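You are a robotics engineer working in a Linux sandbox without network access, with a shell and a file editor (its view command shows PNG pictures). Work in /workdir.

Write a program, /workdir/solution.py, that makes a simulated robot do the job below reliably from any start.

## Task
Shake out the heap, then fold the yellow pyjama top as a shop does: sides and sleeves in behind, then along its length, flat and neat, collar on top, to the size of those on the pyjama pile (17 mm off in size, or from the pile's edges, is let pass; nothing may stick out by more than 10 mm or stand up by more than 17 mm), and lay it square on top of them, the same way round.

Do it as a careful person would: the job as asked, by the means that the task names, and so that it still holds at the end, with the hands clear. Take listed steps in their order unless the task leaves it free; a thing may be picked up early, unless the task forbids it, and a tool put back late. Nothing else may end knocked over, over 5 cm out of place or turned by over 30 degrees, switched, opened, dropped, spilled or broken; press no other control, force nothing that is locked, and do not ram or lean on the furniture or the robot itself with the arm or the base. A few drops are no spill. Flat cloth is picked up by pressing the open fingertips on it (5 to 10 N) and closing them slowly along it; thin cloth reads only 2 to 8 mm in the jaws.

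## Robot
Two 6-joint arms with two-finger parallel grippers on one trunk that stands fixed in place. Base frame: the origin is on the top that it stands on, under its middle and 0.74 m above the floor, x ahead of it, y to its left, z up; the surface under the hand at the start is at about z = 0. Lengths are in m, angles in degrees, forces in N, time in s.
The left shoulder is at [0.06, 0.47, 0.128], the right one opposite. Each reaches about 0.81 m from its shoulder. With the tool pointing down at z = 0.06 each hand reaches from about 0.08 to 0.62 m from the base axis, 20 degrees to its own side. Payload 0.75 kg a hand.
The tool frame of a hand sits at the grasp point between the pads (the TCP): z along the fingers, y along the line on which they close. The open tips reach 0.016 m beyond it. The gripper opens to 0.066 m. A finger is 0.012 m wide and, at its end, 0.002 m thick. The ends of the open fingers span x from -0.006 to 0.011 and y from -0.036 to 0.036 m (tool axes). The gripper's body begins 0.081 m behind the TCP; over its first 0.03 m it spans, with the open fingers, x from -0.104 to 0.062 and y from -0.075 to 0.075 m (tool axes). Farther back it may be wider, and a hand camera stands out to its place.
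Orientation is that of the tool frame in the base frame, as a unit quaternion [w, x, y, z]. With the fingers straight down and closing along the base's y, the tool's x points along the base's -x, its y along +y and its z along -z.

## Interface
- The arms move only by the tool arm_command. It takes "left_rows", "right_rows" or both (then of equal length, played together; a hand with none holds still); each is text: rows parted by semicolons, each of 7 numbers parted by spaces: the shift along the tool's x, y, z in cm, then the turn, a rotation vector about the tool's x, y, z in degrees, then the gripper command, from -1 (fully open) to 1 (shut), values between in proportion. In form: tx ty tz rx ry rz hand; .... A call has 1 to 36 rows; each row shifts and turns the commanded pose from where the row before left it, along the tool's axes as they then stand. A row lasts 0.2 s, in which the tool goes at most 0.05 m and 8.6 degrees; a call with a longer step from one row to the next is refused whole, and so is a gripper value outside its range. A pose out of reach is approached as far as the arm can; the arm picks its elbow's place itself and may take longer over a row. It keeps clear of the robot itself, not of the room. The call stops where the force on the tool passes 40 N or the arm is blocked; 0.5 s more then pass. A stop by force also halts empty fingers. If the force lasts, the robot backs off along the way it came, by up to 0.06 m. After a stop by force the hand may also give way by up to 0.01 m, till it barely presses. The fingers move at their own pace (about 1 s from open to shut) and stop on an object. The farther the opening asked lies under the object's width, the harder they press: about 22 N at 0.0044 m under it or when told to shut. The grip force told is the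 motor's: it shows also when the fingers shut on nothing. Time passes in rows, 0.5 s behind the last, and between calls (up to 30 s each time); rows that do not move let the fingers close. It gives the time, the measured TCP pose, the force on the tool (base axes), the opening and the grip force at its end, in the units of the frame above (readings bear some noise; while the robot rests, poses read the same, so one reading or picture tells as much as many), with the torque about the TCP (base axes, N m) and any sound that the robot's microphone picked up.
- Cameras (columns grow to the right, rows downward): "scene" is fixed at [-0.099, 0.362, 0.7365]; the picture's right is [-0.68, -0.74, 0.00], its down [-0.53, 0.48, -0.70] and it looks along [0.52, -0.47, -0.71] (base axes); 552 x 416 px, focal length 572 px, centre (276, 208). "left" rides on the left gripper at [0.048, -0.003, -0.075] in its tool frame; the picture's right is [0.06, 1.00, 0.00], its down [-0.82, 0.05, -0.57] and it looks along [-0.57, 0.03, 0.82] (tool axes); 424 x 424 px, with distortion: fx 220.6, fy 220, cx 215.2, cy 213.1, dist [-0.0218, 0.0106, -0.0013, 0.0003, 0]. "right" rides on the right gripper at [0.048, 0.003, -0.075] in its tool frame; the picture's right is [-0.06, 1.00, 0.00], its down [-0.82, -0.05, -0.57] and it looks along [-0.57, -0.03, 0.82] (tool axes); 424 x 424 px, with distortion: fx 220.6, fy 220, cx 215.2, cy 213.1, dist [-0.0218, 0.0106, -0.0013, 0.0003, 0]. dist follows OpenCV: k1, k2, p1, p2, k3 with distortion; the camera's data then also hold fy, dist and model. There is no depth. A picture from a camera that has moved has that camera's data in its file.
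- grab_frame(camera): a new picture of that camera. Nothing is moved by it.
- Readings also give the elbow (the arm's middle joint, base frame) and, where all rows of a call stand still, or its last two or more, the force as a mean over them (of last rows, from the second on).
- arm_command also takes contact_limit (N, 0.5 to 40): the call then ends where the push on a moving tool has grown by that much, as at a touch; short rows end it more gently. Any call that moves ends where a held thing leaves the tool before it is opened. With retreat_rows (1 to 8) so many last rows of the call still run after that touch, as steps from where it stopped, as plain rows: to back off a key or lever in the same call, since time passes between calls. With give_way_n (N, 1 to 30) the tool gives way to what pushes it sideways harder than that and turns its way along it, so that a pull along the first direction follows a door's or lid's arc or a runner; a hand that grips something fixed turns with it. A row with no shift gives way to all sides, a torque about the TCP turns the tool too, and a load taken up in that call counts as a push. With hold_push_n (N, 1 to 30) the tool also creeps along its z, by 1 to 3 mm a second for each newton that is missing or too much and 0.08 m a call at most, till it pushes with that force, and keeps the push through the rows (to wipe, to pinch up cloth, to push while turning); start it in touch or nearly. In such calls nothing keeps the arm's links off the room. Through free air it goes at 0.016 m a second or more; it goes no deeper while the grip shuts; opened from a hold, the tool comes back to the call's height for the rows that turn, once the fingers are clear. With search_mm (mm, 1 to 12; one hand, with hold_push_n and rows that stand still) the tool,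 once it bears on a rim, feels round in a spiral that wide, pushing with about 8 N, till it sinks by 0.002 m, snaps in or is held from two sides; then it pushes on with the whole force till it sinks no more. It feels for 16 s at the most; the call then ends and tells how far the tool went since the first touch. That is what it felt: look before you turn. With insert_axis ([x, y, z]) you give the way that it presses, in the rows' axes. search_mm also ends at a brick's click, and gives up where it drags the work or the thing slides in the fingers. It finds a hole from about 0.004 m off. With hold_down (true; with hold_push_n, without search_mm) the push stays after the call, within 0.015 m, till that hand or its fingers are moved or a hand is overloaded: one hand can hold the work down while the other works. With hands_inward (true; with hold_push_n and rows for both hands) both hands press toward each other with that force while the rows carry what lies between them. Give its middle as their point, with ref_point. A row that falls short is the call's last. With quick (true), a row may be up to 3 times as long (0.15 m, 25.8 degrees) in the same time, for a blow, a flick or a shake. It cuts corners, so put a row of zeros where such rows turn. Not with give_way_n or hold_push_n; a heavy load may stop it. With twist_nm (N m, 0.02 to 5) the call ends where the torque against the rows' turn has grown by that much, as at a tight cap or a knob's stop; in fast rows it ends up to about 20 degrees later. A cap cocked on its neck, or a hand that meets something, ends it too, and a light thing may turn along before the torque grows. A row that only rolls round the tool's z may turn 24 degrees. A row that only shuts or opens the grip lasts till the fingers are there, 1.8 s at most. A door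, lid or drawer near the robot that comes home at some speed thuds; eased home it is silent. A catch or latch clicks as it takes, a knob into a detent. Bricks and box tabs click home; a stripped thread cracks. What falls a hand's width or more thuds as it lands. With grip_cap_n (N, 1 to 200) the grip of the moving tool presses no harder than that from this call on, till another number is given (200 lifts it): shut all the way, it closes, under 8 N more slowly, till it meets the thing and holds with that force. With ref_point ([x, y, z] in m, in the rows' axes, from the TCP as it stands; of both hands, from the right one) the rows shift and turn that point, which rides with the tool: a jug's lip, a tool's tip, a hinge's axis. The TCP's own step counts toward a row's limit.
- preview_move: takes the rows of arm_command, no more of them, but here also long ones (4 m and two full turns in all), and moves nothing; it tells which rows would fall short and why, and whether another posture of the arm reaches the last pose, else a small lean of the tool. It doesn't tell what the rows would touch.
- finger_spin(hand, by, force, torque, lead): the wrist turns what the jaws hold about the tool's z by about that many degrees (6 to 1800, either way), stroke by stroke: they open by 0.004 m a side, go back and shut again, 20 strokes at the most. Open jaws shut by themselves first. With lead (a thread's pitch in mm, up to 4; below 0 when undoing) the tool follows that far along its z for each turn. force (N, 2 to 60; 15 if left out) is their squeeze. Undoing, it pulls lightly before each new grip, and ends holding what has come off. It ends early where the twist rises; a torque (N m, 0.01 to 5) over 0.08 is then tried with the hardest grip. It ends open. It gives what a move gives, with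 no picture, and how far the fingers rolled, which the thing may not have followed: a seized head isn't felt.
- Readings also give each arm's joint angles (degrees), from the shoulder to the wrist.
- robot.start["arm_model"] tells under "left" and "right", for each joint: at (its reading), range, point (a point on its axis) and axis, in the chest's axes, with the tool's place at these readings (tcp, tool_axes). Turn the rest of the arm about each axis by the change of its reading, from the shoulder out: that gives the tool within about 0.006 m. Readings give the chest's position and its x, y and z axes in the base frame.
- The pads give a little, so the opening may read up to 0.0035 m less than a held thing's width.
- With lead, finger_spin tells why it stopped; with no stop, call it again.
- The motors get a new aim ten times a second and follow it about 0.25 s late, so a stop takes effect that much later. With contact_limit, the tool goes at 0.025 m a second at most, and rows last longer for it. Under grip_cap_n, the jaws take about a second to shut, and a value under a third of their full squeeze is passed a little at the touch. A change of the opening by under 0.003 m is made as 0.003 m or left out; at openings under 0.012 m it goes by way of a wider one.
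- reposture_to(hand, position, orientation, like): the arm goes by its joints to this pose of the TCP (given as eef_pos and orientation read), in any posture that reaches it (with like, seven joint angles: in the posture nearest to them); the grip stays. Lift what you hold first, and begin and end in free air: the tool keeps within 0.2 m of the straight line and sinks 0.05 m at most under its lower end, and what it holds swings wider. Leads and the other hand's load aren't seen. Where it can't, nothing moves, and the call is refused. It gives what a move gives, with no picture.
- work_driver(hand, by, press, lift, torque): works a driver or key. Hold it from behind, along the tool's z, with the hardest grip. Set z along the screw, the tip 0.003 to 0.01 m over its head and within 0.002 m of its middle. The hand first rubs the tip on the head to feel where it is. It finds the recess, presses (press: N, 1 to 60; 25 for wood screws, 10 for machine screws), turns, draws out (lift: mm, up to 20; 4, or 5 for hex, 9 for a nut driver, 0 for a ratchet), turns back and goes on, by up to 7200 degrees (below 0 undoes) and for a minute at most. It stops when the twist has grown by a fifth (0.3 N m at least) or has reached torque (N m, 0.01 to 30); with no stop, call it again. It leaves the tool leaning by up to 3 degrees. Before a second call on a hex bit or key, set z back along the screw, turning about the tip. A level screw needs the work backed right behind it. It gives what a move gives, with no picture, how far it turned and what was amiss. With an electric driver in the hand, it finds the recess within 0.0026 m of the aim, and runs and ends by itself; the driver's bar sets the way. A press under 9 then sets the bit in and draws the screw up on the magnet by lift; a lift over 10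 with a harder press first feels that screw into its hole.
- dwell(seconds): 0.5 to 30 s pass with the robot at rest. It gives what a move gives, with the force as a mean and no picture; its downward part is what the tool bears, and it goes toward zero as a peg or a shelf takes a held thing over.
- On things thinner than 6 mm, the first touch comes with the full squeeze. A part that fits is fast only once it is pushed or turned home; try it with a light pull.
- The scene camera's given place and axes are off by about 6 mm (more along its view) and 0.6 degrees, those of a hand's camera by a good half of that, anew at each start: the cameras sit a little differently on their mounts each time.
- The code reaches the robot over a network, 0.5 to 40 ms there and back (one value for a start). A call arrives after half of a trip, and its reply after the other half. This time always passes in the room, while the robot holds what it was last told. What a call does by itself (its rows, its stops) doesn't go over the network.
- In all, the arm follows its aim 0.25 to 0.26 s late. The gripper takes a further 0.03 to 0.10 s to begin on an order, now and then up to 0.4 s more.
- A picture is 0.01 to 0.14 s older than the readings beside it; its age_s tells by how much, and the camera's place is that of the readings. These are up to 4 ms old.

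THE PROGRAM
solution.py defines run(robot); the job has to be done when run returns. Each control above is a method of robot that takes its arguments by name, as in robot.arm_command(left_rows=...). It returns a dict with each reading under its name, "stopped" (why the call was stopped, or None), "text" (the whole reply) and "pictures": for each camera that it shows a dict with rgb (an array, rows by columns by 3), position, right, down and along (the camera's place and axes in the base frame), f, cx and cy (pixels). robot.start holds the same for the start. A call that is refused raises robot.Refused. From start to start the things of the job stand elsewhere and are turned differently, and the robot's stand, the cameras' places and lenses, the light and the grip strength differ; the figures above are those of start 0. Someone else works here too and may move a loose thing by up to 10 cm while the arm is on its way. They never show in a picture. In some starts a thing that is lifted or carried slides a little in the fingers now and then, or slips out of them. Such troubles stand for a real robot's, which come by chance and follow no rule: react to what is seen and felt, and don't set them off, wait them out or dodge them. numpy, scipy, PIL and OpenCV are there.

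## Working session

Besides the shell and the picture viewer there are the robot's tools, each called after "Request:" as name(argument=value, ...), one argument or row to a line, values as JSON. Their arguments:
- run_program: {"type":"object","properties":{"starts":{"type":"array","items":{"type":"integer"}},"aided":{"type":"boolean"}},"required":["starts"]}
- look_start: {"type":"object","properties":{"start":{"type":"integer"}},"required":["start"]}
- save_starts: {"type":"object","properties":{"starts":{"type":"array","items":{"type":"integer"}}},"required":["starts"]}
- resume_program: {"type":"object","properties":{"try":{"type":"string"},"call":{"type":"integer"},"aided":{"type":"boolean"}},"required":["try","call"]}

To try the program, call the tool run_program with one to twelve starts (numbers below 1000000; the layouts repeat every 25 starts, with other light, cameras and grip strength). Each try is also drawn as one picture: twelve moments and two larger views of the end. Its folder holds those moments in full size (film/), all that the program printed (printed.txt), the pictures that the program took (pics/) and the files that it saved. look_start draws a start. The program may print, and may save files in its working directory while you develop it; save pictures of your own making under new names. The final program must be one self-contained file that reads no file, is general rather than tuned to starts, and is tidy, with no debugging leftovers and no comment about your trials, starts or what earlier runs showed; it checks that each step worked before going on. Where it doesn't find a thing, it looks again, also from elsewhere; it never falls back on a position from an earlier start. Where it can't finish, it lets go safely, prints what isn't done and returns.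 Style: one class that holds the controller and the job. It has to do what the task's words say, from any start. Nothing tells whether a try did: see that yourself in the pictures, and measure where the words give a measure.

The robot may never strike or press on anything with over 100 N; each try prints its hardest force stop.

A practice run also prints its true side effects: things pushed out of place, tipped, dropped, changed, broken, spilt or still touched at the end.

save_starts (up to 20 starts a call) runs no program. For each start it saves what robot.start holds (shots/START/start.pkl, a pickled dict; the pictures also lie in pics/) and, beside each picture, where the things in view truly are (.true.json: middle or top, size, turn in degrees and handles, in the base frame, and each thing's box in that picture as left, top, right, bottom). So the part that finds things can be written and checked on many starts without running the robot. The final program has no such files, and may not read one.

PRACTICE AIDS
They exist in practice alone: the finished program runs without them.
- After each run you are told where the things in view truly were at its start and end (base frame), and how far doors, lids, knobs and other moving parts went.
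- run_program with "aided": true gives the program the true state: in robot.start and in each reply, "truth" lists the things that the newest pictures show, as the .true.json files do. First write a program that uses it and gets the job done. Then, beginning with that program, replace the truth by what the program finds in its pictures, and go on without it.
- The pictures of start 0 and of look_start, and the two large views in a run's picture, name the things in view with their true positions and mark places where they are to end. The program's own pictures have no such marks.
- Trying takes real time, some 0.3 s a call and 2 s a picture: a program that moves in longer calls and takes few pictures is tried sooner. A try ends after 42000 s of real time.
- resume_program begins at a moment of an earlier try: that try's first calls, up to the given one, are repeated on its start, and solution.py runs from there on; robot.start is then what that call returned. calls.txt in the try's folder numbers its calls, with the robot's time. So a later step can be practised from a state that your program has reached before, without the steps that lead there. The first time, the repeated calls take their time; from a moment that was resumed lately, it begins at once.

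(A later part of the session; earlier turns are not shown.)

Request:
run_program(
  starts=[161,165,171,173,138,146,134,155,147,152,158,142],
  aided=true,
)

```text
start 161: the program ran to its end; ended at 667 s after 482 calls; force stops 0; side effects: none; picture: runs/031_start161/film.png
truly, at the start (base frame, m): yellow pyjama top middle [0.282, 0.039, 0.032], its own corners (two of the hem, then the upper outer ends) [[0.361, 0.044, 0.001], [0.289, 0.035, 0.001], [0.233, 0.137, 0.001], [0.337, -0.038, 0.001]], the middle of its top edge [0.198, 0.061, 0.005], 20% lying open; folded pyjama top middle [0.462, -0.45, 0.031], turned -87.0 degrees; folded pyjama top middle [0.473, -0.445, 0.01], turned -90.0 degrees
truly, at the end (base frame, m): yellow pyjama top middle [0.451, -0.451, 0.054], its own corners (two of the hem, then the upper outer ends) [[0.513, -0.436, 0.049], [0.511, -0.51, 0.049], [0.471, -0.408, 0.057], [0.423, -0.487, 0.047]], the middle of its top edge [0.556, -0.452, 0.043], 29% lying open; folded pyjama top middle [0.473, -0.461, 0.031], turned -90.0 degrees; folded pyjama top middle [0.484, -0.458, 0.01], turned -90.0 degrees
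Against the pile, the top's length is +2 mm and its width +15 mm.
done
161 real 4972

start 165: the program ran to its end; ended at 516 s after 395 calls; force stops 0; side effects: none; picture: runs/031_start165/film.png
truly, at the start (base frame, m): yellow pyjama top middle [0.288, 0.057, 0.032], its own corners (two of the hem, then the upper outer ends) [[0.209, 0.053, 0.001], [0.281, 0.062, 0.001], [0.337, -0.041, 0.001], [0.233, 0.134, 0.001]], the middle of its top edge [0.372, 0.035, 0.005], 20% lying open; folded pyjama top middle [0.39, -0.343, 0.031], turned -104.0 degrees; folded pyjama top middle [0.4, -0.343, 0.01], turned -106.0 degrees
truly, at the end (base frame, m): yellow pyjama top middle [0.366, -0.357, 0.053], its own corners (two of the hem, then the upper outer ends) [[0.428, -0.346, 0.05], [0.415, -0.394, 0.052], [0.396, -0.305, 0.055], [0.392, -0.408, 0.05]], the middle of its top edge [0.483, -0.392, 0.043], 27% lying open; folded pyjama top middle [0.399, -0.362, 0.031], turned -104.0 degrees; folded pyjama top middle [0.41, -0.366, 0.01], turned -105.0 degrees
Against the pile, the top's length is +2 mm and its width +11 mm.
done
165 real 4059

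start 171: the program ran to its end; ended at 541 s after 393 calls; force stops 0; side effects: none; picture: runs/031_start171/film.png
truly, at the start (base frame, m): yellow pyjama top middle [0.282, 0.039, 0.032], its own corners (two of the hem, then the upper outer ends) [[0.361, 0.043, 0.001], [0.289, 0.034, 0.001], [0.233, 0.137, 0.001], [0.337, -0.038, 0.001]], the middle of its top edge [0.198, 0.061, 0.005], 20% lying open; folded pyjama top middle [0.451, -0.42, 0.031], turned -56.0 degrees; folded pyjama top middle [0.456, -0.415, 0.01], turned -59.0 degrees
truly, at the end (base frame, m): yellow pyjama top middle [0.441, -0.439, 0.053], its own corners (two of the hem, then the upper outer ends) [[0.502, -0.383, 0.05], [0.512, -0.442, 0.05], [0.432, -0.378, 0.055], [0.504, -0.478, 0.052]], the middle of its top edge [0.545, -0.377, 0.043], 27% lying open; folded pyjama top middle [0.461, -0.431, 0.031], turned -61.0 degrees; folded pyjama top middle [0.468, -0.427, 0.01], turned -62.0 degrees
Against the pile, the top's length is +4 mm and its width +6 mm.
done
171 real 4476

start 173: the program ran to its end; ended at 529 s after 379 calls; force stops 0; side effects: none; picture: runs/031_start173/film.png
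truly, at the start (base frame, m): yellow pyjama top middle [0.282, 0.039, 0.032], its own corners (two of the hem, then the upper outer ends) [[0.361, 0.044, 0.001], [0.289, 0.035, 0.001], [0.233, 0.137, 0.001], [0.337, -0.038, 0.001]], the middle of its top edge [0.198, 0.061, 0.005], 20% lying open; folded pyjama top middle [0.455, -0.416, 0.031], turned -113.0 degrees; folded pyjama top middle [0.464, -0.411, 0.01], turned -116.0 degrees
truly, at the end (base frame, m): yellow pyjama top middle [0.439, -0.422, 0.054], its own corners (two of the hem, then the upper outer ends) [[0.504, -0.419, 0.052], [0.461, -0.458, 0.046], [0.502, -0.394, 0.057], [0.466, -0.493, 0.049]], the middle of its top edge [0.554, -0.469, 0.043], 28% lying open; folded pyjama top middle [0.453, -0.42, 0.031], turned -119.0 degrees; folded pyjama top middle [0.459, -0.421, 0.01], turned -119.0 degrees
Against the pile, the top's length is +7 mm and its width +8 mm.
done
173 real 4543

start 138: the program ran to its end; ended at 1492 s after 1129 calls; force stops 0; side effects: pj top is still touched; picture: runs/031_start138/film.png
truly, at the start (base frame, m): yellow pyjama top middle [0.288, 0.057, 0.032], its own corners (two of the hem, then the upper outer ends) [[0.209, 0.053, 0.001], [0.281, 0.062, 0.001], [0.337, -0.041, 0.001], [0.233, 0.134, 0.001]], the middle of its top edge [0.372, 0.035, 0.005], 20% lying open; folded pyjama top middle [0.468, -0.336, 0.031], turned -58.0 degrees; folded pyjama top middle [0.473, -0.331, 0.01], turned -60.0 degrees
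truly, at the end (base frame, m): yellow pyjama top middle [0.322, 0.075, 0.004], its own corners (two of the hem, then the upper outer ends) [[0.554, 0.221, 0.002], [0.529, -0.092, 0.013], [0.189, -0.093, 0.002], [0.234, 0.328, 0.004]], the middle of its top edge [0.133, 0.085, 0.002], 95% lying open; folded pyjama top middle [0.484, -0.334, 0.01], turned -64.0 degrees; folded pyjama top middle [0.476, -0.336, 0.031], turned -63.0 degrees
Against the pile, the top's length is +5 mm and its width +16 mm.
Against the pile, the top's length is +5 mm and its width +15 mm.
Against the pile, the top's length is +6 mm and its width +15 mm.
While laying the top on the pile, the top has not come to lie square on the pile: starting over.
While laying the top flat, the right hand cannot reach [ 0.62 -0.07  0.46].
BUG cap
138 real 9513

start 146: the program ran to its end; ended at 507 s after 374 calls; force stops 0; side effects: none; picture: runs/031_start146/film.png
truly, at the start (base frame, m): yellow pyjama top middle [0.282, 0.039, 0.032], its own corners (two of the hem, then the upper outer ends) [[0.361, 0.044, 0.001], [0.289, 0.035, 0.001], [0.233, 0.137, 0.001], [0.337, -0.038, 0.001]], the middle of its top edge [0.198, 0.061, 0.005], 20% lying open; folded pyjama top middle [0.451, -0.42, 0.031], turned -56.0 degrees; folded pyjama top middle [0.456, -0.415, 0.01], turned -59.0 degrees
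truly, at the end (base frame, m): yellow pyjama top middle [0.443, -0.434, 0.053], its own corners (two of the hem, then the upper outer ends) [[0.498, -0.393, 0.047], [0.509, -0.447, 0.05], [0.455, -0.402, 0.058], [0.497, -0.451, 0.052]], the middle of its top edge [0.55, -0.377, 0.045], 28% lying open; folded pyjama top middle [0.462, -0.427, 0.031], turned -61.0 degrees; folded pyjama top middle [0.469, -0.424, 0.01], turned -62.0 degrees
Against the pile, the top's length is +0 mm and its width +6 mm.
done
146 real 4064

start 134: the program ran to its end; ended at 1426 s after 1109 calls; force stops 0; side effects: pj top is still touched; picture: runs/031_start134/film.png
truly, at the start (base frame, m): yellow pyjama top middle [0.282, 0.039, 0.032], its own corners (two of the hem, then the upper outer ends) [[0.361, 0.043, 0.001], [0.289, 0.034, 0.001], [0.233, 0.137, 0.001], [0.337, -0.038, 0.001]], the middle of its top edge [0.198, 0.061, 0.005], 20% lying open; folded pyjama top middle [0.285, -0.353, 0.031], turned -92.0 degrees; folded pyjama top middle [0.295, -0.352, 0.01], turned -95.0 degrees
truly, at the end (base frame, m): yellow pyjama top middle [0.373, 0.003, 0.004], its own corners (two of the hem, then the upper outer ends) [[0.2, 0.186, 0.01], [0.162, -0.116, 0.02], [0.466, -0.239, 0.012], [0.47, 0.191, 0.012]], the middle of its top edge [0.555, -0.005, 0.002], 89% lying open; folded pyjama top middle [0.299, -0.372, 0.01], turned -96.0 degrees; folded pyjama top middle [0.287, -0.372, 0.031], turned -95.0 degrees
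Against the pile, the top's length is +25 mm and its width +1 mm.
Against the pile, the top's length is +33 mm and its width +9 mm.
Against the pile, the top's length is +33 mm and its width +9 mm.
While laying the top on the pile, the top has not come to the pile's size: starting over.
While laying the top flat, the fingers get no hold on the cloth.
While laying the top flat, the fingers get no hold on the cloth.
BUG cap
134 real 9519

start 155: the program ran to its end; ended at 1384 s after 1010 calls; force stops 0; side effects: none; picture: runs/031_start155/film.png
truly, at the start (base frame, m): yellow pyjama top middle [0.282, 0.039, 0.032], its own corners (two of the hem, then the upper outer ends) [[0.361, 0.044, 0.001], [0.289, 0.035, 0.001], [0.233, 0.137, 0.001], [0.337, -0.038, 0.001]], the middle of its top edge [0.198, 0.061, 0.005], 20% lying open; folded pyjama top middle [0.359, -0.411, 0.031], turned -77.0 degrees; folded pyjama top middle [0.369, -0.398, 0.01], turned -80.0 degrees
truly, at the end (base frame, m): yellow pyjama top middle [0.349, -0.431, 0.054], its own corners (two of the hem, then the upper outer ends) [[0.399, -0.417, 0.045], [0.418, -0.452, 0.05], [0.389, -0.371, 0.055], [0.396, -0.488, 0.055]], the middle of its top edge [0.458, -0.409, 0.043], 27% lying open; folded pyjama top middle [0.368, -0.424, 0.031], turned -87.0 degrees; folded pyjama top middle [0.382, -0.419, 0.01], turned -87.0 degrees
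Against the pile, the top's length is -5 mm and its width +1 mm.
While laying the top on the pile, forced: starting over.
Against the pile, the top's length is +19 mm and its width -4 mm.
Against the pile, the top's length is +19 mm and its width -4 mm.
Against the pile, the top's length is +21 mm and its width -4 mm.
failed the top has not come to the pile's size
155 real 9284

start 147: the program ran to its end; ended at 733 s after 573 calls; force stops 0; side effects: none; picture: runs/031_start147/film.png
truly, at the start (base frame, m): yellow pyjama top middle [0.288, 0.057, 0.032], its own corners (two of the hem, then the upper outer ends) [[0.209, 0.053, 0.001], [0.281, 0.062, 0.001], [0.337, -0.041, 0.001], [0.233, 0.134, 0.001]], the middle of its top edge [0.372, 0.035, 0.005], 20% lying open; folded pyjama top middle [0.453, -0.348, 0.031], turned -97.0 degrees; folded pyjama top middle [0.463, -0.351, 0.01], turned -99.0 degrees
truly, at the end (base frame, m): yellow pyjama top middle [0.364, 0.075, 0.017], its own corners (two of the hem, then the upper outer ends) [[0.546, 0.094, 0.002], [0.4, -0.014, 0.002], [0.455, 0.054, 0.048], [0.357, 0.109, 0.017]], the middle of its top edge [0.221, 0.109, 0.025], 30% lying open; folded pyjama top middle [0.468, -0.365, 0.031], turned -102.0 degrees
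Against the pile, the top's length is -19 mm and its width -3 mm.
Against the pile, the top's length is -19 mm and its width -3 mm.
Against the pile, the top's length is -17 mm and its width -3 mm.
While laying the top on the pile, the top has not come to the pile's size: starting over.
While laying the top flat, the hands would meet.
failed the hands would meet
147 real 4999

start 152: the program crashed; ended at 1387 s after 1044 calls; force stops 1, the hardest at 52 N; side effects: pj pile was pushed out of place; picture: runs/031_start152/film.png
truly, at the start (base frame, m): yellow pyjama top middle [0.282, 0.039, 0.032], its own corners (two of the hem, then the upper outer ends) [[0.361, 0.043, 0.001], [0.289, 0.034, 0.001], [0.233, 0.137, 0.001], [0.337, -0.038, 0.001]], the middle of its top edge [0.198, 0.061, 0.005], 20% lying open; folded pyjama top middle [0.385, -0.43, 0.031], turned -69.0 degrees; folded pyjama top middle [0.393, -0.422, 0.01], turned -71.0 degrees
truly, at the end (base frame, m): yellow pyjama top middle [0.277, -0.236, 0.065], its own corners (two of the hem, then the upper outer ends) [[0.348, -0.153, 0.063], [0.343, -0.22, 0.067], [0.248, -0.274, 0.083], [0.332, -0.228, 0.056]], the middle of its top edge [0.321, -0.306, 0.045], 24% lying open; folded pyjama top middle [0.317, -0.199, 0.031], turned -71.0 degrees; folded pyjama top middle [0.328, -0.192, 0.01], turned -71.0 degrees
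Against the pile, the top's length is -2 mm and its width +9 mm.
While laying the top on the pile, forced: starting over.
failed the top's front does not show
Traceback (most recent call last):
  File "solution.py", line 1615, in run
    job.work(); print("done")
    ~~~~~~~~^^
  File "solution.py", line 1494, in work
    self.fold_and_stack()
    ~~~~~~~~~~~~~~~~~~~^^
  File "solution.py", line 1553, in fold_and_stack
    super().fold_and_stack()
    ~~~~~~~~~~~~~~~~~~~~~~^^
  File "solution.py", line 1472, in fold_and_stack
    self.true_up()
    ~~~~~~~~~~~~^^
  File "solution.py", line 1445, in true_up
    self.persist(self.see_stack, self.draw_out)
    ~~~~~~~~~~~~^^^^^^^^^^^^^^^^^^^^^^^^^^^^^^^
  File "solution.py", line 1040, in persist
    seen = look()
  File "solution.py", line 1415, in see_stack
    raise RuntimeError("the top's front does not show")
RuntimeError: the top's front does not show

During handling of the above exception, another exception occurred:

Traceback (most recent call last):
  File "solution.py", line 1617, in run
    job.note(traceback.format_exc()); print("failed", e); job.give_up()
                                                          ~~~~~~~~~~~^^
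  File "solution.py", line 1508, in give_up
    step()
    ~~~~^^
  File "solution.py", line 1506, in <lambda>
    for step in (self.put_down, lambda: self.pile and self.bring_pile(self.home, lambda expected: expected), lambda: self.park(*HANDS)):
                                                      ~~~~~~~~~~~~~~~^^^^^^^^^^^^^^^^^^^^^^^^^^^^^^^^^^^^^^
  File "solution.py", line 1124, in bring_pile
    self.slide(goal)
    ~~~~~~~~~~^^^^^^
  File "solution.py", line 1111, in slide
    stopped = (self.move({hand: (start + 0.02 * UP, first, FULL_OPENING)}, {"rows": 2, hand: (start, first, FULL_OPENING)})
               ~~~~~~~~~^^^^^^^^^^^^^^^^^^^^^^^^^^^^^^^^^^^^^^^^^^^^^^^^^^^^^^^^^^^^^^^^^^^^^^^^^^^^^^^^^^^^^^^^^^^^^^^^^^^
  File "solution.py", line 847, in move
    return self.send(self.route(legs), **options)
           ~~~~~~~~~^^^^^^^^^^^^^^^^^^^^^^^^^^^^^
  File "solution.py", line 1558, in send
    if time.time() - self.t0 > CAP: raise TimeoutError("cap")
                                    ^^^^^^^^^^^^^^^^^^^^^^^^^
TimeoutError: cap

start 158: the program ran to its end; ended at 1204 s after 897 calls; force stops 0; side effects: none; picture: runs/031_start158/film.png
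truly, at the start (base frame, m): yellow pyjama top middle [0.282, 0.039, 0.032], its own corners (two of the hem, then the upper outer ends) [[0.361, 0.044, 0.001], [0.289, 0.035, 0.001], [0.233, 0.137, 0.001], [0.337, -0.038, 0.001]], the middle of its top edge [0.198, 0.061, 0.005], 20% lying open; folded pyjama top middle [0.44, -0.411, 0.031], turned -89.0 degrees; folded pyjama top middle [0.45, -0.408, 0.01], turned -92.0 degrees
truly, at the end (base frame, m): yellow pyjama top middle [0.431, -0.424, 0.053], its own corners (two of the hem, then the upper outer ends) [[0.516, -0.43, 0.049], [0.496, -0.46, 0.051], [0.46, -0.363, 0.057], [0.459, -0.485, 0.053]], the middle of its top edge [0.54, -0.444, 0.043], 26% lying open; folded pyjama top middle [0.449, -0.422, 0.031], turned -100.0 degrees; folded pyjama top middle [0.462, -0.43, 0.01], turned -101.0 degrees
Against the pile, the top's length is -8 mm and its width -0 mm.
While laying the top on the pile, forced: starting over.
Against the pile, the top's length is +1 mm and its width +3 mm.
done
158 real 8330

start 142: the program ran to its end; ended at 539 s after 445 calls; force stops 0; side effects: none; picture: runs/031_start142/film.png
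truly, at the start (base frame, m): yellow pyjama top middle [0.288, 0.107, 0.032], its own corners (two of the hem, then the upper outer ends) [[0.209, 0.103, 0.001], [0.281, 0.112, 0.001], [0.337, 0.009, 0.001], [0.233, 0.184, 0.001]], the middle of its top edge [0.372, 0.085, 0.005], 20% lying open; folded pyjama top middle [0.294, -0.362, 0.031], turned -103.0 degrees; folded pyjama top middle [0.304, -0.363, 0.01], turned -106.0 degrees
truly, at the end (base frame, m): yellow pyjama top middle [0.274, -0.372, 0.058], its own corners (two of the hem, then the upper outer ends) [[0.346, -0.36, 0.06], [0.335, -0.397, 0.05], [0.319, -0.356, 0.054], [0.314, -0.438, 0.051]], the middle of its top edge [0.249, -0.367, 0.071], 24% lying open; folded pyjama top middle [0.298, -0.378, 0.031], turned -105.0 degrees; folded pyjama top middle [0.307, -0.382, 0.01], turned -106.0 degrees
While laying the top on the pile, the top's front does not show: starting over.
failed the yellow top is not to be seen
142 real 4061
```

```bash
cd /workdir; python3 dev/ww.py 031; python3 dev/pf.py 031 all all; python3 dev/sq.py 031
```

```text
031 134 strip w 148 147 142 163 mid   7   7   4 pack 232 w 160 170 168 g   7   6 | final  -2  25  27 -28 size  23  -1 w 154 162 170
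031 138 strip w 162 160 156 170 mid   2   3   4 pack 249 w 165 167 179 g   7   8 | final   2   3  -2  18 size   6  16 w 175 193 186
031 142 strip w 167 165 161 179 mid   7   6   8 pack 263 w 172 182 184 g   6   8 | final -42  -5  11   7 size -46  18 w 187 195 179
031 146 strip w 162 168 166 166 mid   4   3   2 pack 250 w 178 176 180 g   7   8 | final  -3   6   3   4 size   3   7 w 183 193 186
031 147 strip w 156 154 158 162 mid   8  12   8 pack 242 w 169 169 170 g   6   7 | final -16 -10   2 -11 size -26  -9 w 168 175 169
031 152 strip w 172 176 174 172 mid   1   1   2 pack 247 w 186 184 184 g   7   7 | final   4  -8   0   5 size  -4   5 w 178 194 185
031 152 strip w 172 170 160 168 mid   1   2   2 pack 252 w 180 174 180 g   4   8 | final -57  25   6  29 size -31  35 w 196 196 181
031 155 strip w 163 157 159 159 mid   4   8   4 pack 241 w 167 169 175 g   6   8 | final  -9   3  -1   0 size  -7  -2 w 169 185 178
031 155 strip w 165 161 163 165 mid   1  -2   2 pack 251 w 175 173 178 g   7   6 | final   5  11  -8   2 size  16  -6 w 172 176 172
031 158 strip w 158 162 166 170 mid   3   6   4 pack 242 w 176 178 184 g   7   7 | final  -5  -5   1  -5 size -11  -4 w 174 183 179
031 158 strip w 170 170 164 164 mid   3   5   3 pack 243 w 178 176 176 g   7   8 | final  -3   1  -4   3 size  -2  -1 w 178 185 183
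031 161 strip w 168 170 168 176 mid   3   7   4 pack 244 w 179 181 176 g   8   7 | final   1   2  12   4 size   3  15 w 189 202 194
031 165 strip w 176 172 164 172 mid   9   8   7 pack 249 w 178 176 186 g   7   6 | final -10  14   4   7 size   4  11 w 195 189 179
031 171 strip w 170 158 156 166 mid   4   9   5 pack 247 w 164 166 171 g   7   8 | final   0   5   6  -1 size   5   6 w 176 185 192
031 173 strip w 158 162 162 166 mid   5   4   5 pack 250 w 172 174 180 g   7   8 | final   6  -1   0   6 size   4   5 w 175 180 174
134 021 max -48  41  10 -15 size  -7  -5 | fold -31  31 | left -30  -4 | right -91 -25 | moon 0.0034 z  42 est   1  -6  -2  -2 teal  -1  -8   0  -3
134 023 max   0  23  22 -23 size  23  -1 | fold -49  15 | left   2  12 | right -57 -29 | moon 0.0020 z  39 est   1  -6  -2  -2 teal   1  -4 -119  -3
134 024 max   0  23  22 -23 size  23  -1 | fold -49  15 | left   2  12 | right -57 -29 | moon 0.0020 z  39 est   1  -6  -2  -2 teal  -3  -4 -119  -3
134 026 max  16  15  28 -21 size  31   7 | fold -53   5 | left   8  18 | right -57 -33 | moon 0.0024 z  45 est   1  -6  -2  -2 teal -15  -4 -112  -3
134 027 max  16  15  28 -21 size  31   7 | fold -53   5 | left   6  18 | right -57 -33 | moon 0.0024 z  45 est   1  -6  -2  -2 teal -15  -4 -112  -3
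134 028 max  16  15  28 -21 size  31   7 | fold -53   5 | left   6  18 | right -57 -33 | moon 0.0024 z  44 est   1  -6  -2  -2 teal -15  -4 -112  -3
138 022 max -29  14   6  11 size -15  16 | fold  -4  10 | left -22  -3 | right -30   3 | moon 0.0033 z  39 est   1   6   0   0 teal  -2 -153   2  -2
138 024 max   5   1   5  12 size   6  17 | fold -16  -8 | left -26  -2 | right -16   6 | moon 0.0028 z  34 est   2   7   0   0 teal -141 -10  -3 -161
138 025 max   5   2   5  12 size   7  17 | fold -16  -7 | left -25  -2 | right -14   6 | moon 0.0029 z  34 est   2   7   0   0 teal -144 -11  -3 -163
138 026 max   5   1   4  12 size   6  16 | fold -16  -8 | left -25  -2 | right -14   6 | moon 0.0028 z  34 est   2   7   0   0 teal -144 -12  -3 -164
138 027 max   5   2   5  12 size   7  18 | fold -16  -8 | left -25  -1 | right -14   6 | moon 0.0029 z  34 est   2   7   0   0 teal -145 -11  -2 -163
138 028 max   5   2   4  11 size   7  15 | fold -16  -7 | left -25  -3 | right -16   5 | moon 0.0028 z  34 est   2   7   0   0 teal -144 -11  -3 -163
142 022 max -53   6  16   2 size -46  18 | fold   2   5 | left -66   8 | right -58  -9 | moon 0.0004 z  69 est -11   5   1   0 teal  -1 -148  -1  -3
146 020 max -36  17   7  -4 size -19   2 | fold  11  16 | left -13   0 | right -41  -6 | moon 0.0026 z  61 est  -1   3   3   0 teal  -3 -159 -86  -3
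146 022 max  -4   7   5   1 size   3   7 | fold   1   5 | left   0   4 | right -27  -2 | moon 0.0023 z  33 est  -1   3   3   0 teal -14 -168 -153  -2
147 021 max -55  20  -9  -3 size -35 -12 | fold  12  19 | left -41 -11 | right -54 -10 | moon 0.0026 z  70 est  -7  -1  -7  -7 teal  10 -109   1  -1
147 023 max -18 -10  -1 -11 size -28 -12 | fold -14 -11 | left  -9  -3 | right -21 -13 | moon 0.0025 z  49 est  -1  -1  -7  -7 teal  -3 -140 -125  -1
147 024 max -18  -9  -1 -11 size -27 -12 | fold -14 -11 | left  -9  -3 | right -21 -13 | moon 0.0024 z  49 est  -1  -1  -7  -7 teal  -4 -140 -125  -1
147 025 max -18  -9  -1 -11 size -27 -12 | fold -13 -10 | left  -7  -2 | right -20 -12 | moon 0.0025 z  42 est  -1  -1  -7  -7 teal  -3 -140 -125  -1
147 026 max -16  -9  -1 -11 size -25 -12 | fold -13 -10 | left  -7  -2 | right -20 -13 | moon 0.0025 z  42 est  -1  -1  -7  -7 teal  -3 -140 -128  -1
147 027 max -16  -9  -1 -11 size -24 -12 | fold -13 -10 | left  -7  -2 | right -20 -12 | moon 0.0025 z  42 est  -1  -1  -7  -7 teal  -3 -135 -128  -1
152 020 max -35  12  -5   5 size -23   0 | fold   3  10 | left -93  -8 | right -35   0 | moon 0.0030 z  63 est   5   0  -2  -3 teal   3 -140   2  -1
152 022 max   9 -13   1   5 size  -4   5 | fold -18 -14 | left  -6  -1 | right  -9  -1 | moon 0.0027 z  36 est   6   1  -2  -3 teal -16 -172 -162  -1
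152 082 max -53  21   7  28 size -32  35 | fold -11   3 | left -13  -2 | right -119  16 | moon 0.0000 z  69 est   5   1  -3  -4 teal   5 -153   1  -1
155 020 max -44  20  -7   2 size -24  -6 | fold   4  18 | left -23 -11 | right -28  -1 | moon 0.0032 z  40 est   0  -2  -1  -3 teal   4 -136   0  -2
155 022 max  -8   1  -4   2 size  -7  -2 | fold  -6   0 | left -17  -6 | right -10  -3 | moon 0.0026 z  34 est   1  -2  -1  -3 teal   3 -169   1 -108
155 080 max -14  20 -11   4 size   6  -7 | fold   8  15 | left -19 -15 | right -18  -3 | moon 0.0030 z  40 est  -1  -3  -3  -3 teal   5 -124   1  -2
155 082 max   8   9 -11   5 size  17  -6 | fold  -7   2 | left -19 -13 | right  -7   0 | moon 0.0029 z  36 est   2  -3  -3  -3 teal -25 -142   1 -176
155 083 max   8   9 -10   4 size  16  -6 | fold  -7   2 | left -18 -14 | right  -7   0 | moon 0.0029 z  36 est   2  -3  -3  -3 teal   3 -210 -30 -130
155 084 max   8   9 -10   3 size  17  -7 | fold  -6   4 | left -19 -13 | right  -9   0 | moon 0.0029 z  36 est   2  -3  -3  -3 teal   3 -210 -33 -131
155 085 max   8   9 -10   4 size  17  -6 | fold  -6   2 | left -18 -13 | right  -8   0 | moon 0.0029 z  36 est   2  -3  -3  -3 teal   3 -210 -33 -131
155 086 max  10   9 -10   4 size  19  -6 | fold  -6   3 | left -18 -13 | right  -9   0 | moon 0.0028 z  36 est   2  -3  -3  -3 teal   3 -210 -33 -130
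158 021 max -47  27  -7   3 size -20  -5 | fold  -3  20 | left -106  -9 | right -42  -7 | moon 0.0032 z  54 est  -9  -2  -2  -4 teal   8 -129   4  -2
158 023 max  -9  -1   0  -4 size -10  -4 | fold  -5  -2 | left  -7  -2 | right -14  -6 | moon 0.0026 z  35 est  -4  -1  -2  -4 teal -23 -171 -163  -2
158 069 max -34  17  -8   7 size -17  -1 | fold   9  15 | left -24 -12 | right -33  -1 | moon 0.0031 z  43 est  -6   2  -3  -4 teal   7 -19   1   0
158 071 max  -4   2  -2   2 size  -2   0 | fold  -2   0 | left -10  -4 | right -13  -1 | moon 0.0027 z  31 est  -1   2  -3  -4 teal -26 -173 -171  -1
161 025 max -31  18  13   4 size -12  17 | fold  -4  13 | left  -9   8 | right -40  -2 | moon 0.0018 z  42 est  -4   1   1   0 teal   0 -165   4  -6
161 027 max  -3   5  15   0 size   2  16 | fold  -6   4 | left   8  12 | right -32  -3 | moon 0.0011 z  33 est  -3   3   1   0 teal  -6 -167 -126  -6
165 021 max -56  31   7   8 size -26  15 | fold  16  25 | left -109   4 | right -45  -6 | moon 0.0035 z  51 est  -8   2   2   0 teal   4 -149   5  -3
165 023 max -16  21   7   4 size   5  11 | fold  10  19 | left -11   4 | right -24  -5 | moon 0.0027 z  33 est  -7   4   2   0 teal   3 -175   3 -87
171 021 max -15  15   9  -1 size   0   9 | fold   7  12 | left -12   2 | right -30  -4 | moon 0.0029 z  45 est  -1   2   0  -1 teal   2 -164   1  -2
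171 023 max   0   6   9  -3 size   5   6 | fold  -2   5 | left  -5   4 | right -22  -6 | moon 0.0026 z  32 est  -1   3   0  -1 teal  -4 -173 -144  -2
173 020 max -48  19 -14  14 size -29   0 | fold   3  17 | left -94 -19 | right -36   8 | moon 0.0024 z  72 est -13  -7  -2  -3 teal  11 -22   4 -88
173 022 max   1   6  -2  13 size   6  11 | fold  -2   2 | left -26 -13 | right -16   8 | moon 0.0024 z  34 est  -5  -5  -2  -3 teal -113 -15   2 -171
134 H 
   A1 t523 [#4:.68 h-175 f.99 L.309 UP[1]] X [#5:.58 h90 f.97 L.273 dn[1]] hem [#6:.87 h178 f.99 L.437 dn[1,-1]] sm sm [#7:.93 h-180 f.99 L.426 dn] fold LAY !!the top has not come to the pile's!! F 
   A2 t5101 [#44:.31 -] S [#49:.68 -] S [#53:.71 -] S [#57:.85 -] S [#62:.88 h-5 f.81 L.426 dn[1,-1]] X !!the fingers get no hold on the clo!! [#64:.88 h-5 f.82 L.425 dn[1,-1]] X !!the fingers get no hold on the clo!! [#66:.89 h-6 f.84 L.427 dn[1,-1]] S [#70:.76 -] S [#75:.76 -] S [#79:.77 h-83 f.81 L.357 UP[1,-1]] hem [#80:.82 -] S [#85:.87 -] S [#90:.73 -] S [#94:.84 h-80 f.81 L.422 dn[1,-1]] S [#98:.9 h-167 f.98 L.436 dn[1,-1]] hem [#99:.92 h-3 f.99 L.441 UP[1,-1]] sm sm [#100:.9 h-8 f.99 L.413 UP[1]] hem
138 H 
   A1 t495 [#4:.69 h176 f.98 L.303 dn] hem [#5:.97 h0 f.99 L.449 UP[1]] sm [#6:.96 h0 f.98 L.438 UP] hem [#7:.95 h-178 f.99 L.446 dn[-1]] sm [#8:.96 h-178 f.99 L.443 dn] fold LAY !!the top has not come to lie square!! F 
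   A2 t4731 [#41:.29 -] S [#45:.52 h-112 f.80 L.361 dn[1,-1]] S [#49:.51 h-120 f.82 L.37 dn[1,-1]] S [#54:.5 -] S [#59:.7 h-173 f.85 L.361 dn[1,-1]] hem [#60:.89 h2 f.91 L.442 dn[1,-1]] sm sm [#61:.9 h-6 f.98 L.428 dn[1]] X [#62:.59 h92 f.98 L.275 UP[1,-1]] hem [#63:.9 h-180 f.98 L.441 dn[1,-1]] sm sm [#64:.89 h178 f.99 L.433 dn[1,-1]] hem [#65:.91 h1 f.96 L.448 UP[1,-1]] sm sm [#66:.91 h5 f.94 L.432 UP[-1]] hem [#67:.9 h-178 f.99 L.44 dn[1,-1]] sm sm [#68:.95 h174 f.99 L.435 dn[1]] hem [#69:.96 h2 f.96 L.445 UP[-1]] sm [#70:.95 h0 f.97 L.435 UP] S [#74:.73 h-177 f.0 L.32 dn[1]] hem !!the right hand cannot reach [ 0.62!! [#76:.66 h-4 f.92 L.338 UP[1,-1]] hem [#77:.96 h-178 f.99 L.446 dn[1,-1]] sm sm [#78:.92 h177 f.99 L.43 dn[1,-1]] hem [#79:.93 h3 f.97 L.443 UP[1,-1]] sm sm [#80:.89 h9 f.97 L.425 UP[-1]] hem [#81:.93 h-178 f.99 L.444 dn[1,-1]] sm sm
142 H 
   A1 t536 [#4:.67 h175 f.98 L.3 dn] hem [#5:.94 h-0 f.99 L.444 UP[1,-1]] sm sm [#6:.94 h1 f.99 L.428 UP] hem [#7:.95 h-177 f.99 L.441 dn[1]] sm [#8:.97 h-177 f.99 L.437 dn] fold LAY !!the top's front does not show: sta!!
146 H 
   A1 t521 [#4:.68 h-176 f.99 L.313 UP[1]] X [#5:.6 h92 f.99 L.29 dn[1,-1]] hem [#6:.96 h178 f.99 L.438 dn] fold LAY
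147 H 
   A1 t500 [#4:.66 h175 f.95 L.294 dn] hem [#5:.96 h-2 f.99 L.437 UP[1]] sm [#6:.95 h0 f.99 L.421 UP] hem [#7:.97 h178 f.99 L.437 dn] fold LAY !!the top has not come to the pile's!! F 
   A2 t4712 [#41:.29 -] S !!the hands would meet.!!
152 H 
   A1 t689 [#4:.68 h180 f.99 L.299 UP[1]] X [#5:.62 h88 f.99 L.286 dn[1,-1]] hem [#6:.99 h179 f.99 L.437 dn] fold LAY !!forced: starting over.!! F 
   A2 t4781 [#35:.34 -] S [#40:.54 -] S [#45:.53 -] S [#50:.66 h5 f.81 L.357 dn[1,-1]] X [#51:.53 h93 f.84 L.262 dn[1]] hem [#52:.77 -] S [#56:.91 h-171 f.97 L.435 dn[1]] hem [#57:.95 h-1 f.94 L.437 UP[-1]] sm [#58:.95 h-4 f.92 L.423 UP] hem [#59:.89 h-176 f.82 L.427 dn[1,-1]] sm sm [#60:.94 -] S [#64:.78 h176 f.98 L.328 dn] hem [#65:.93 h-1 f.99 L.44 UP[1]] sm [#66:.96 h-0 f.99 L.435 UP] hem [#67:.93 h-179 f.99 L.439 dn[-1]] sm [#68:.94 h180 f.99 L.429 dn] fold LAY
155 H 
   A1 t1252 [#4:.67 h180 f.98 L.298 UP[1]] X [#5:.62 h89 f.99 L.286 dn[1,-1]] hem [#6:.96 h-179 f.99 L.441 dn] fold LAY !!forced: starting over.!! F 
   A2 t4856 [#34:.35 -] S [#39:.71 -] S [#44:.8 -] S [#48:.55 -] S [#53:.72 -] S [#58:.61 h2 f.93 L.284 dn[1,-1]] X [#59:.57 h91 f.85 L.262 dn[1,-1]] hem [#60:.67 -] S [#64:.9 h76 f.97 L.434 UP[-1]] hem [#65:.92 h178 f.99 L.443 dn[-1]] sm [#66:.97 h178 f.99 L.439 dn] fold LAY
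158 H 
   A1 t627 [#4:.69 h-180 f.97 L.305 UP[1]] X [#5:.63 h91 f.98 L.281 dn[1,-1]] hem [#6:.98 h178 f.99 L.439 dn[-1]] sm [#7:.98 h178 f.99 L.439 dn] fold LAY !!forced: starting over.!! F 
   A2 t4870 [#37:.36 -] S [#41:.47 -] S [#46:.82 h-82 f.90 L.415 dn[1,-1]] S [#51:.91 h-170 f.99 L.439 dn[1]] hem [#52:.95 h-3 f.99 L.441 UP[-1]] sm [#53:.97 h-4 f.99 L.432 UP] hem [#54:.93 h180 f.99 L.436 dn[-1]] sm [#55:.95 h179 f.99 L.436 dn] fold LAY
161 H 
   A1 t548 [#4:.69 h-174 f.99 L.311 UP[1]] X [#5:.58 h89 f.97 L.261 dn[1,-1]] hem [#6:.96 h-180 f.97 L.446 dn[1]] sm [#7:.92 h179 f.97 L.441 dn[1]] hem [#8:.95 h2 f.99 L.446 UP[1]] sm [#9:.94 h4 f.92 L.429 UP] hem [#10:.94 h-177 f.99 L.441 dn[1]] sm [#11:.97 h-175 f.99 L.438 dn] fold LAY
165 H 
   A1 t525 [#4:.66 h175 f.99 L.303 dn] hem [#5:.97 h1 f.99 L.441 UP] hem [#6:.96 h-179 f.99 L.444 dn[-1]] sm [#7:.98 h180 f.99 L.44 dn] fold LAY
171 H 
   A1 t606 [#4:.68 h178 f.98 L.301 UP[1]] X [#5:.58 h93 f.99 L.257 dn[1,-1]] hem [#6:.94 h177 f.98 L.445 dn[-1]] sm [#7:.95 h176 f.96 L.44 dn] fold LAY
173 H 
   A1 t574 [#4:.68 h-177 f.99 L.31 UP[1]] X [#5:.63 h90 f.99 L.285 dn[1,-1]] hem [#6:.96 h177 f.99 L.433 dn] fold LAY
```

```bash
cd /workdir; cat dev/mv.py; cat dev/fl.py; cat dev/ph.py; cat dev/gv.py; ls runs/031_start142
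```

```text
"""mv.py run tags [starts] [cols] [up]: mosaics of surveys"""
exec(open('/workdir/dev/tl.py').read())
def load_keep(f):
    d=vw.load(f)
    for p in d['pics']: place(p,d['errors'])
    return d
def mos(f,box=(0.04,0.64,-0.28,0.36),up=1.4,h=0.004,mark=True):
    h={"laid":0.06,"final":0.06,"pile":0.04,"pack":0.02,"strip":0.012}.get(os.path.basename(f)[5:-4],h)
    d=load_keep(f); im=mosaic([p for p in d['pics'] if p['camera']!='scene'],h,up,box,power=5); t=d['truth']
    im=vw.grid(im,*box,CELL/up,0.1)
    if t and mark:
        for p,c in zip(t['own_corners']+[t['neck']],[(255,0,0),(255,0,255),(0,0,255),(0,255,255),(0,255,0)]): cv2.circle(im,px(p,box,up),3,c,1)
    cv2.putText(im,f.split('/')[-2].split('start')[1]+' '+os.path.basename(f)[:-4]+(' z%.3f'%t['top_z'] if t else ''),(40,14),0,0.5,(255,255,255),1)
    return im
def files(run,tags,starts=None):
    ds=sorted(glob.glob(f'/workdir/runs/{run}_start*'),key=lambda d:int(d.split('start')[1]))
    return [f for d in ds if not starts or d.split('start')[1] in starts for f in sorted(glob.glob(d+'/k*.pkl')) if os.path.basename(f)[5:-4] in tags]
if __name__=='__main__':
    a=sys.argv; starts=a[3].split(',') if len(a)>3 and a[3]!='all' else None
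    box=eval(a[6]) if len(a)>6 else (0.04,0.64,-0.28,0.36)
    vw.sheet([mos(f,box,up=float(a[5]) if len(a)>5 else 1.4) for f in files(a[1],a[2].split(','),starts)],int(a[4]) if len(a)>4 else 4,'/workdir/pics/v.png')
"""fl.py run starts which cols: blended overhead view of laid keeps (which = list of indices or 'end' = last of each attempt)"""
exec(open("/workdir/dev/pv.py").read().split("a=sys.argv; ims=[]; box=(-0.15")[0])
a=sys.argv; ims=[]; box=(-0.145,0.145,-0.13,0.13)
for run in a[1].split(','):
 for dd in sorted(glob.glob(f'/workdir/runs/{run}_start*'),key=lambda d:int(d.split('start')[1])):
    s=dd.split('start')[1]
    if a[2]!='all' and s not in a[2].split(','): continue
    fs=files(run,['laid'],[s]); n=[int(f[-12:-9]) for f in fs]
    if a[3]=='end': fs=[f for f,k,m in zip(fs,n,n[1:]+[999]) if m>k+4]
    elif a[3]!='all': fs=[fs[int(k)] for k in a[3].split(',') if len(fs)>int(k)>=-len(fs)]
    for f in fs:
        d=load_keep(f); c,h=d['pile']['middle'],d['pile']['heading']
        X,Y=np.meshgrid(np.arange(box[1],box[0],-.0008),np.arange(box[3],box[2],-.0008),indexing='ij'); tot=acc=0
        for p in framed(d,c,h):
            px_=project(p,np.stack([X,Y,np.full(X.shape,0.06)],-1))[0]
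            w=cv2.remap(1-cv2.dilate(finger_mask(p),square(15)).astype('f4'),px_,None,cv2.INTER_LINEAR)*cv2.remap(p['layers'][...,3].astype('f4')/255,px_,None,cv2.INTER_LINEAR)**4
            w=w*np.exp(-((X-p['place'][0])**2+(Y-p['place'][1])**2)/0.05**2)+1e-12*w
            acc=acc+w[...,None]*cv2.remap(p['rgb'],px_,None,cv2.INTER_CUBIC); tot=tot+w
        m=(acc/(tot[...,None]+1e-30)).clip(0,255).astype('u1'); H,W=X.shape
        cv2.rectangle(m,(W//2-118,H//2-143),(W//2+118,H//2+143),(255,255,255),1)
        cv2.putText(m,s+' '+f[-12:-9]+(' z%d'%(1000*d['truth']['top_z']-42) if d['truth'] else ''),(4,14),0,0.5,(255,255,255),1); ims.append(m)
vw.sheet(ims,int(a[4]),'/workdir/pics/v.png')
"""ph.py run starts which cols: mosaic + height map of the k-th laid keep"""
exec(open("/workdir/dev/pv.py").read().split("a=sys.argv; ims=[]; box=(-0.15")[0])
a=sys.argv; ims=[]; box=(-0.14,0.14,-0.125,0.125)
for dd in sorted(glob.glob(f'/workdir/runs/{a[1]}_start*'),key=lambda d:int(d.split('start')[1])):
    s=dd.split('start')[1]
    if a[2]!='all' and s not in a[2].split(','): continue
    fs=files(a[1],['laid'],[s])
    for k in a[3].split(','):
        if not fs or int(k)>=len(fs): continue
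        d=load_keep(fs[int(k)]); t=d['truth']
        if d['piles']: c,h=d['piles'][True]; h+=90
        else: c,h=d['pile']['middle'],d['pile']['heading']
        pics=framed(d,c,h); H,S=heights(pics,box,np.arange(0,0.056,0.0015)+0.042); H-=0.042
        im=cv2.applyColorMap(np.clip(H/0.05*255,0,255).astype('u1'),cv2.COLORMAP_TURBO)[::-1,::-1,::-1].copy(); im[S[::-1,::-1]<0.1]//=4
        inner=np.zeros(H.shape,bool); inner[45:-45,45:-45]=True; ok=inner&(S>0.1)
        cv2.putText(im,s+(' z%.3f'%(t['top_z']-.042) if t else ''),(4,14),0,0.5,(255,255,255),1); cv2.rectangle(im,(125-95,140-115),(125+95,140+115),(255,255,255),1)
        for j in range(6): cv2.rectangle(im,(10+20*j,268),(30+20*j,278),tuple(int(c) for c in cv2.applyColorMap(np.uint8([[min(255,51*j)]]),cv2.COLORMAP_TURBO)[0,0,::-1]),-1)
        print(s,k,'true peak',t and round(t['top_z']-.042,3),'pctl 20/50/80/99',np.percentile(H[ok],[20,50,80,99]).round(3) if ok.any() else None,'valid %.2f'%(ok.sum()/inner.sum())); ims.append(im)
vw.sheet(ims,int(a[4]),'/workdir/pics/v.png')
"""gv.py run tags starts cams cols scale: raw pictures"""
exec(open('/workdir/dev/mv.py').read().split("if __name__")[0])
a=sys.argv; ims=[]
for f in files(a[1],a[2].split(','),None if a[3]=='all' else a[3].split(',')):
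    for p in vw.load(f)['pics']:
        if p['camera'][0] in a[4]:
            im=p['rgb']; im=np.clip(im*min(1.8,200/np.percentile(im,97)),0,255).astype('u1')
            if p['down'][2]>0.3 or (p['camera']!='scene' and p['down'][2]>-0.3): im=im[::-1,::-1]
            im=cv2.resize(im,None,fx=float(a[6]),fy=float(a[6]),interpolation=cv2.INTER_AREA)
            cv2.putText(im,f.split('/')[-2].split('start')[1]+' '+os.path.basename(f)[1:-4]+' '+p['camera'][0],(3,14),0,0.45,(255,255,255),1); ims.append(im)
vw.sheet(ims,int(a[5]),'/workdir/pics/v.png')
calls.txt
film
film.png
k001_pile.pkl
k002_heap.pkl
k003_heap.pkl
k004_top.pkl
k005_top.pkl
k006_top.pkl
k007_top.pkl
k008_top.pkl
k009_sides.pkl
k010_sides.pkl
k011_sides.pkl
k012_sides.pkl
k013_strip.pkl
k014_strip.pkl
k015_pack.pkl
k016_pile.pkl
k017_pile.pkl
k018_pack.pkl
k019_g_lay_o.pkl
k020_g_lay_o.pkl
k021_g_lay_o.pkl
k022_laid.pkl
k023_g_mishap.pkl
k024_tangle.pkl
k025_tangle.pkl
k026_final.pkl
k027_tangle.pkl
k028_tangle.pkl
k029_tangle.pkl
k030_tangle.pkl
k031_g_mishap.pkl
log.txt
pics
printed.txt
solution.py
```

```bash
cd /workdir; python3 dev/fl.py 031 all end 5
```

```text
(no output)
```

View /workdir/pics/v.png

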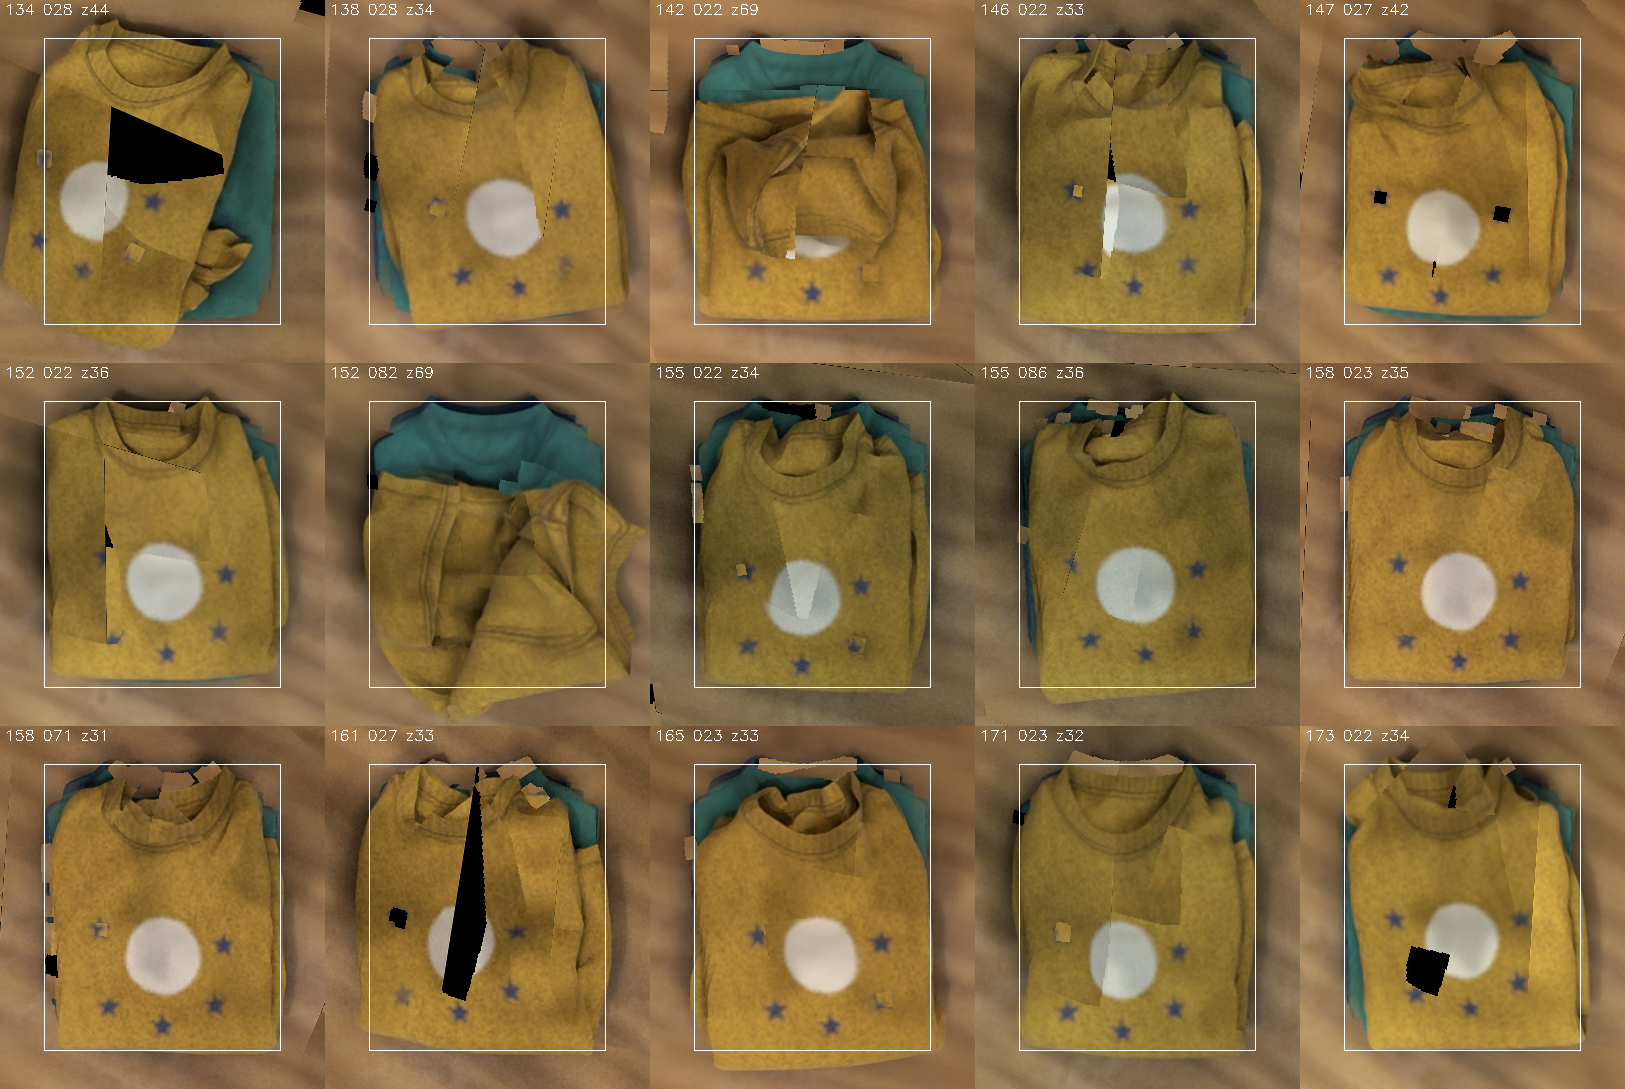

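```bash
cd /workdir; python3 dev/gv.py 031 g_lay_o 134,142,152,158 s 6 0.55
```

```text
(no output)
```

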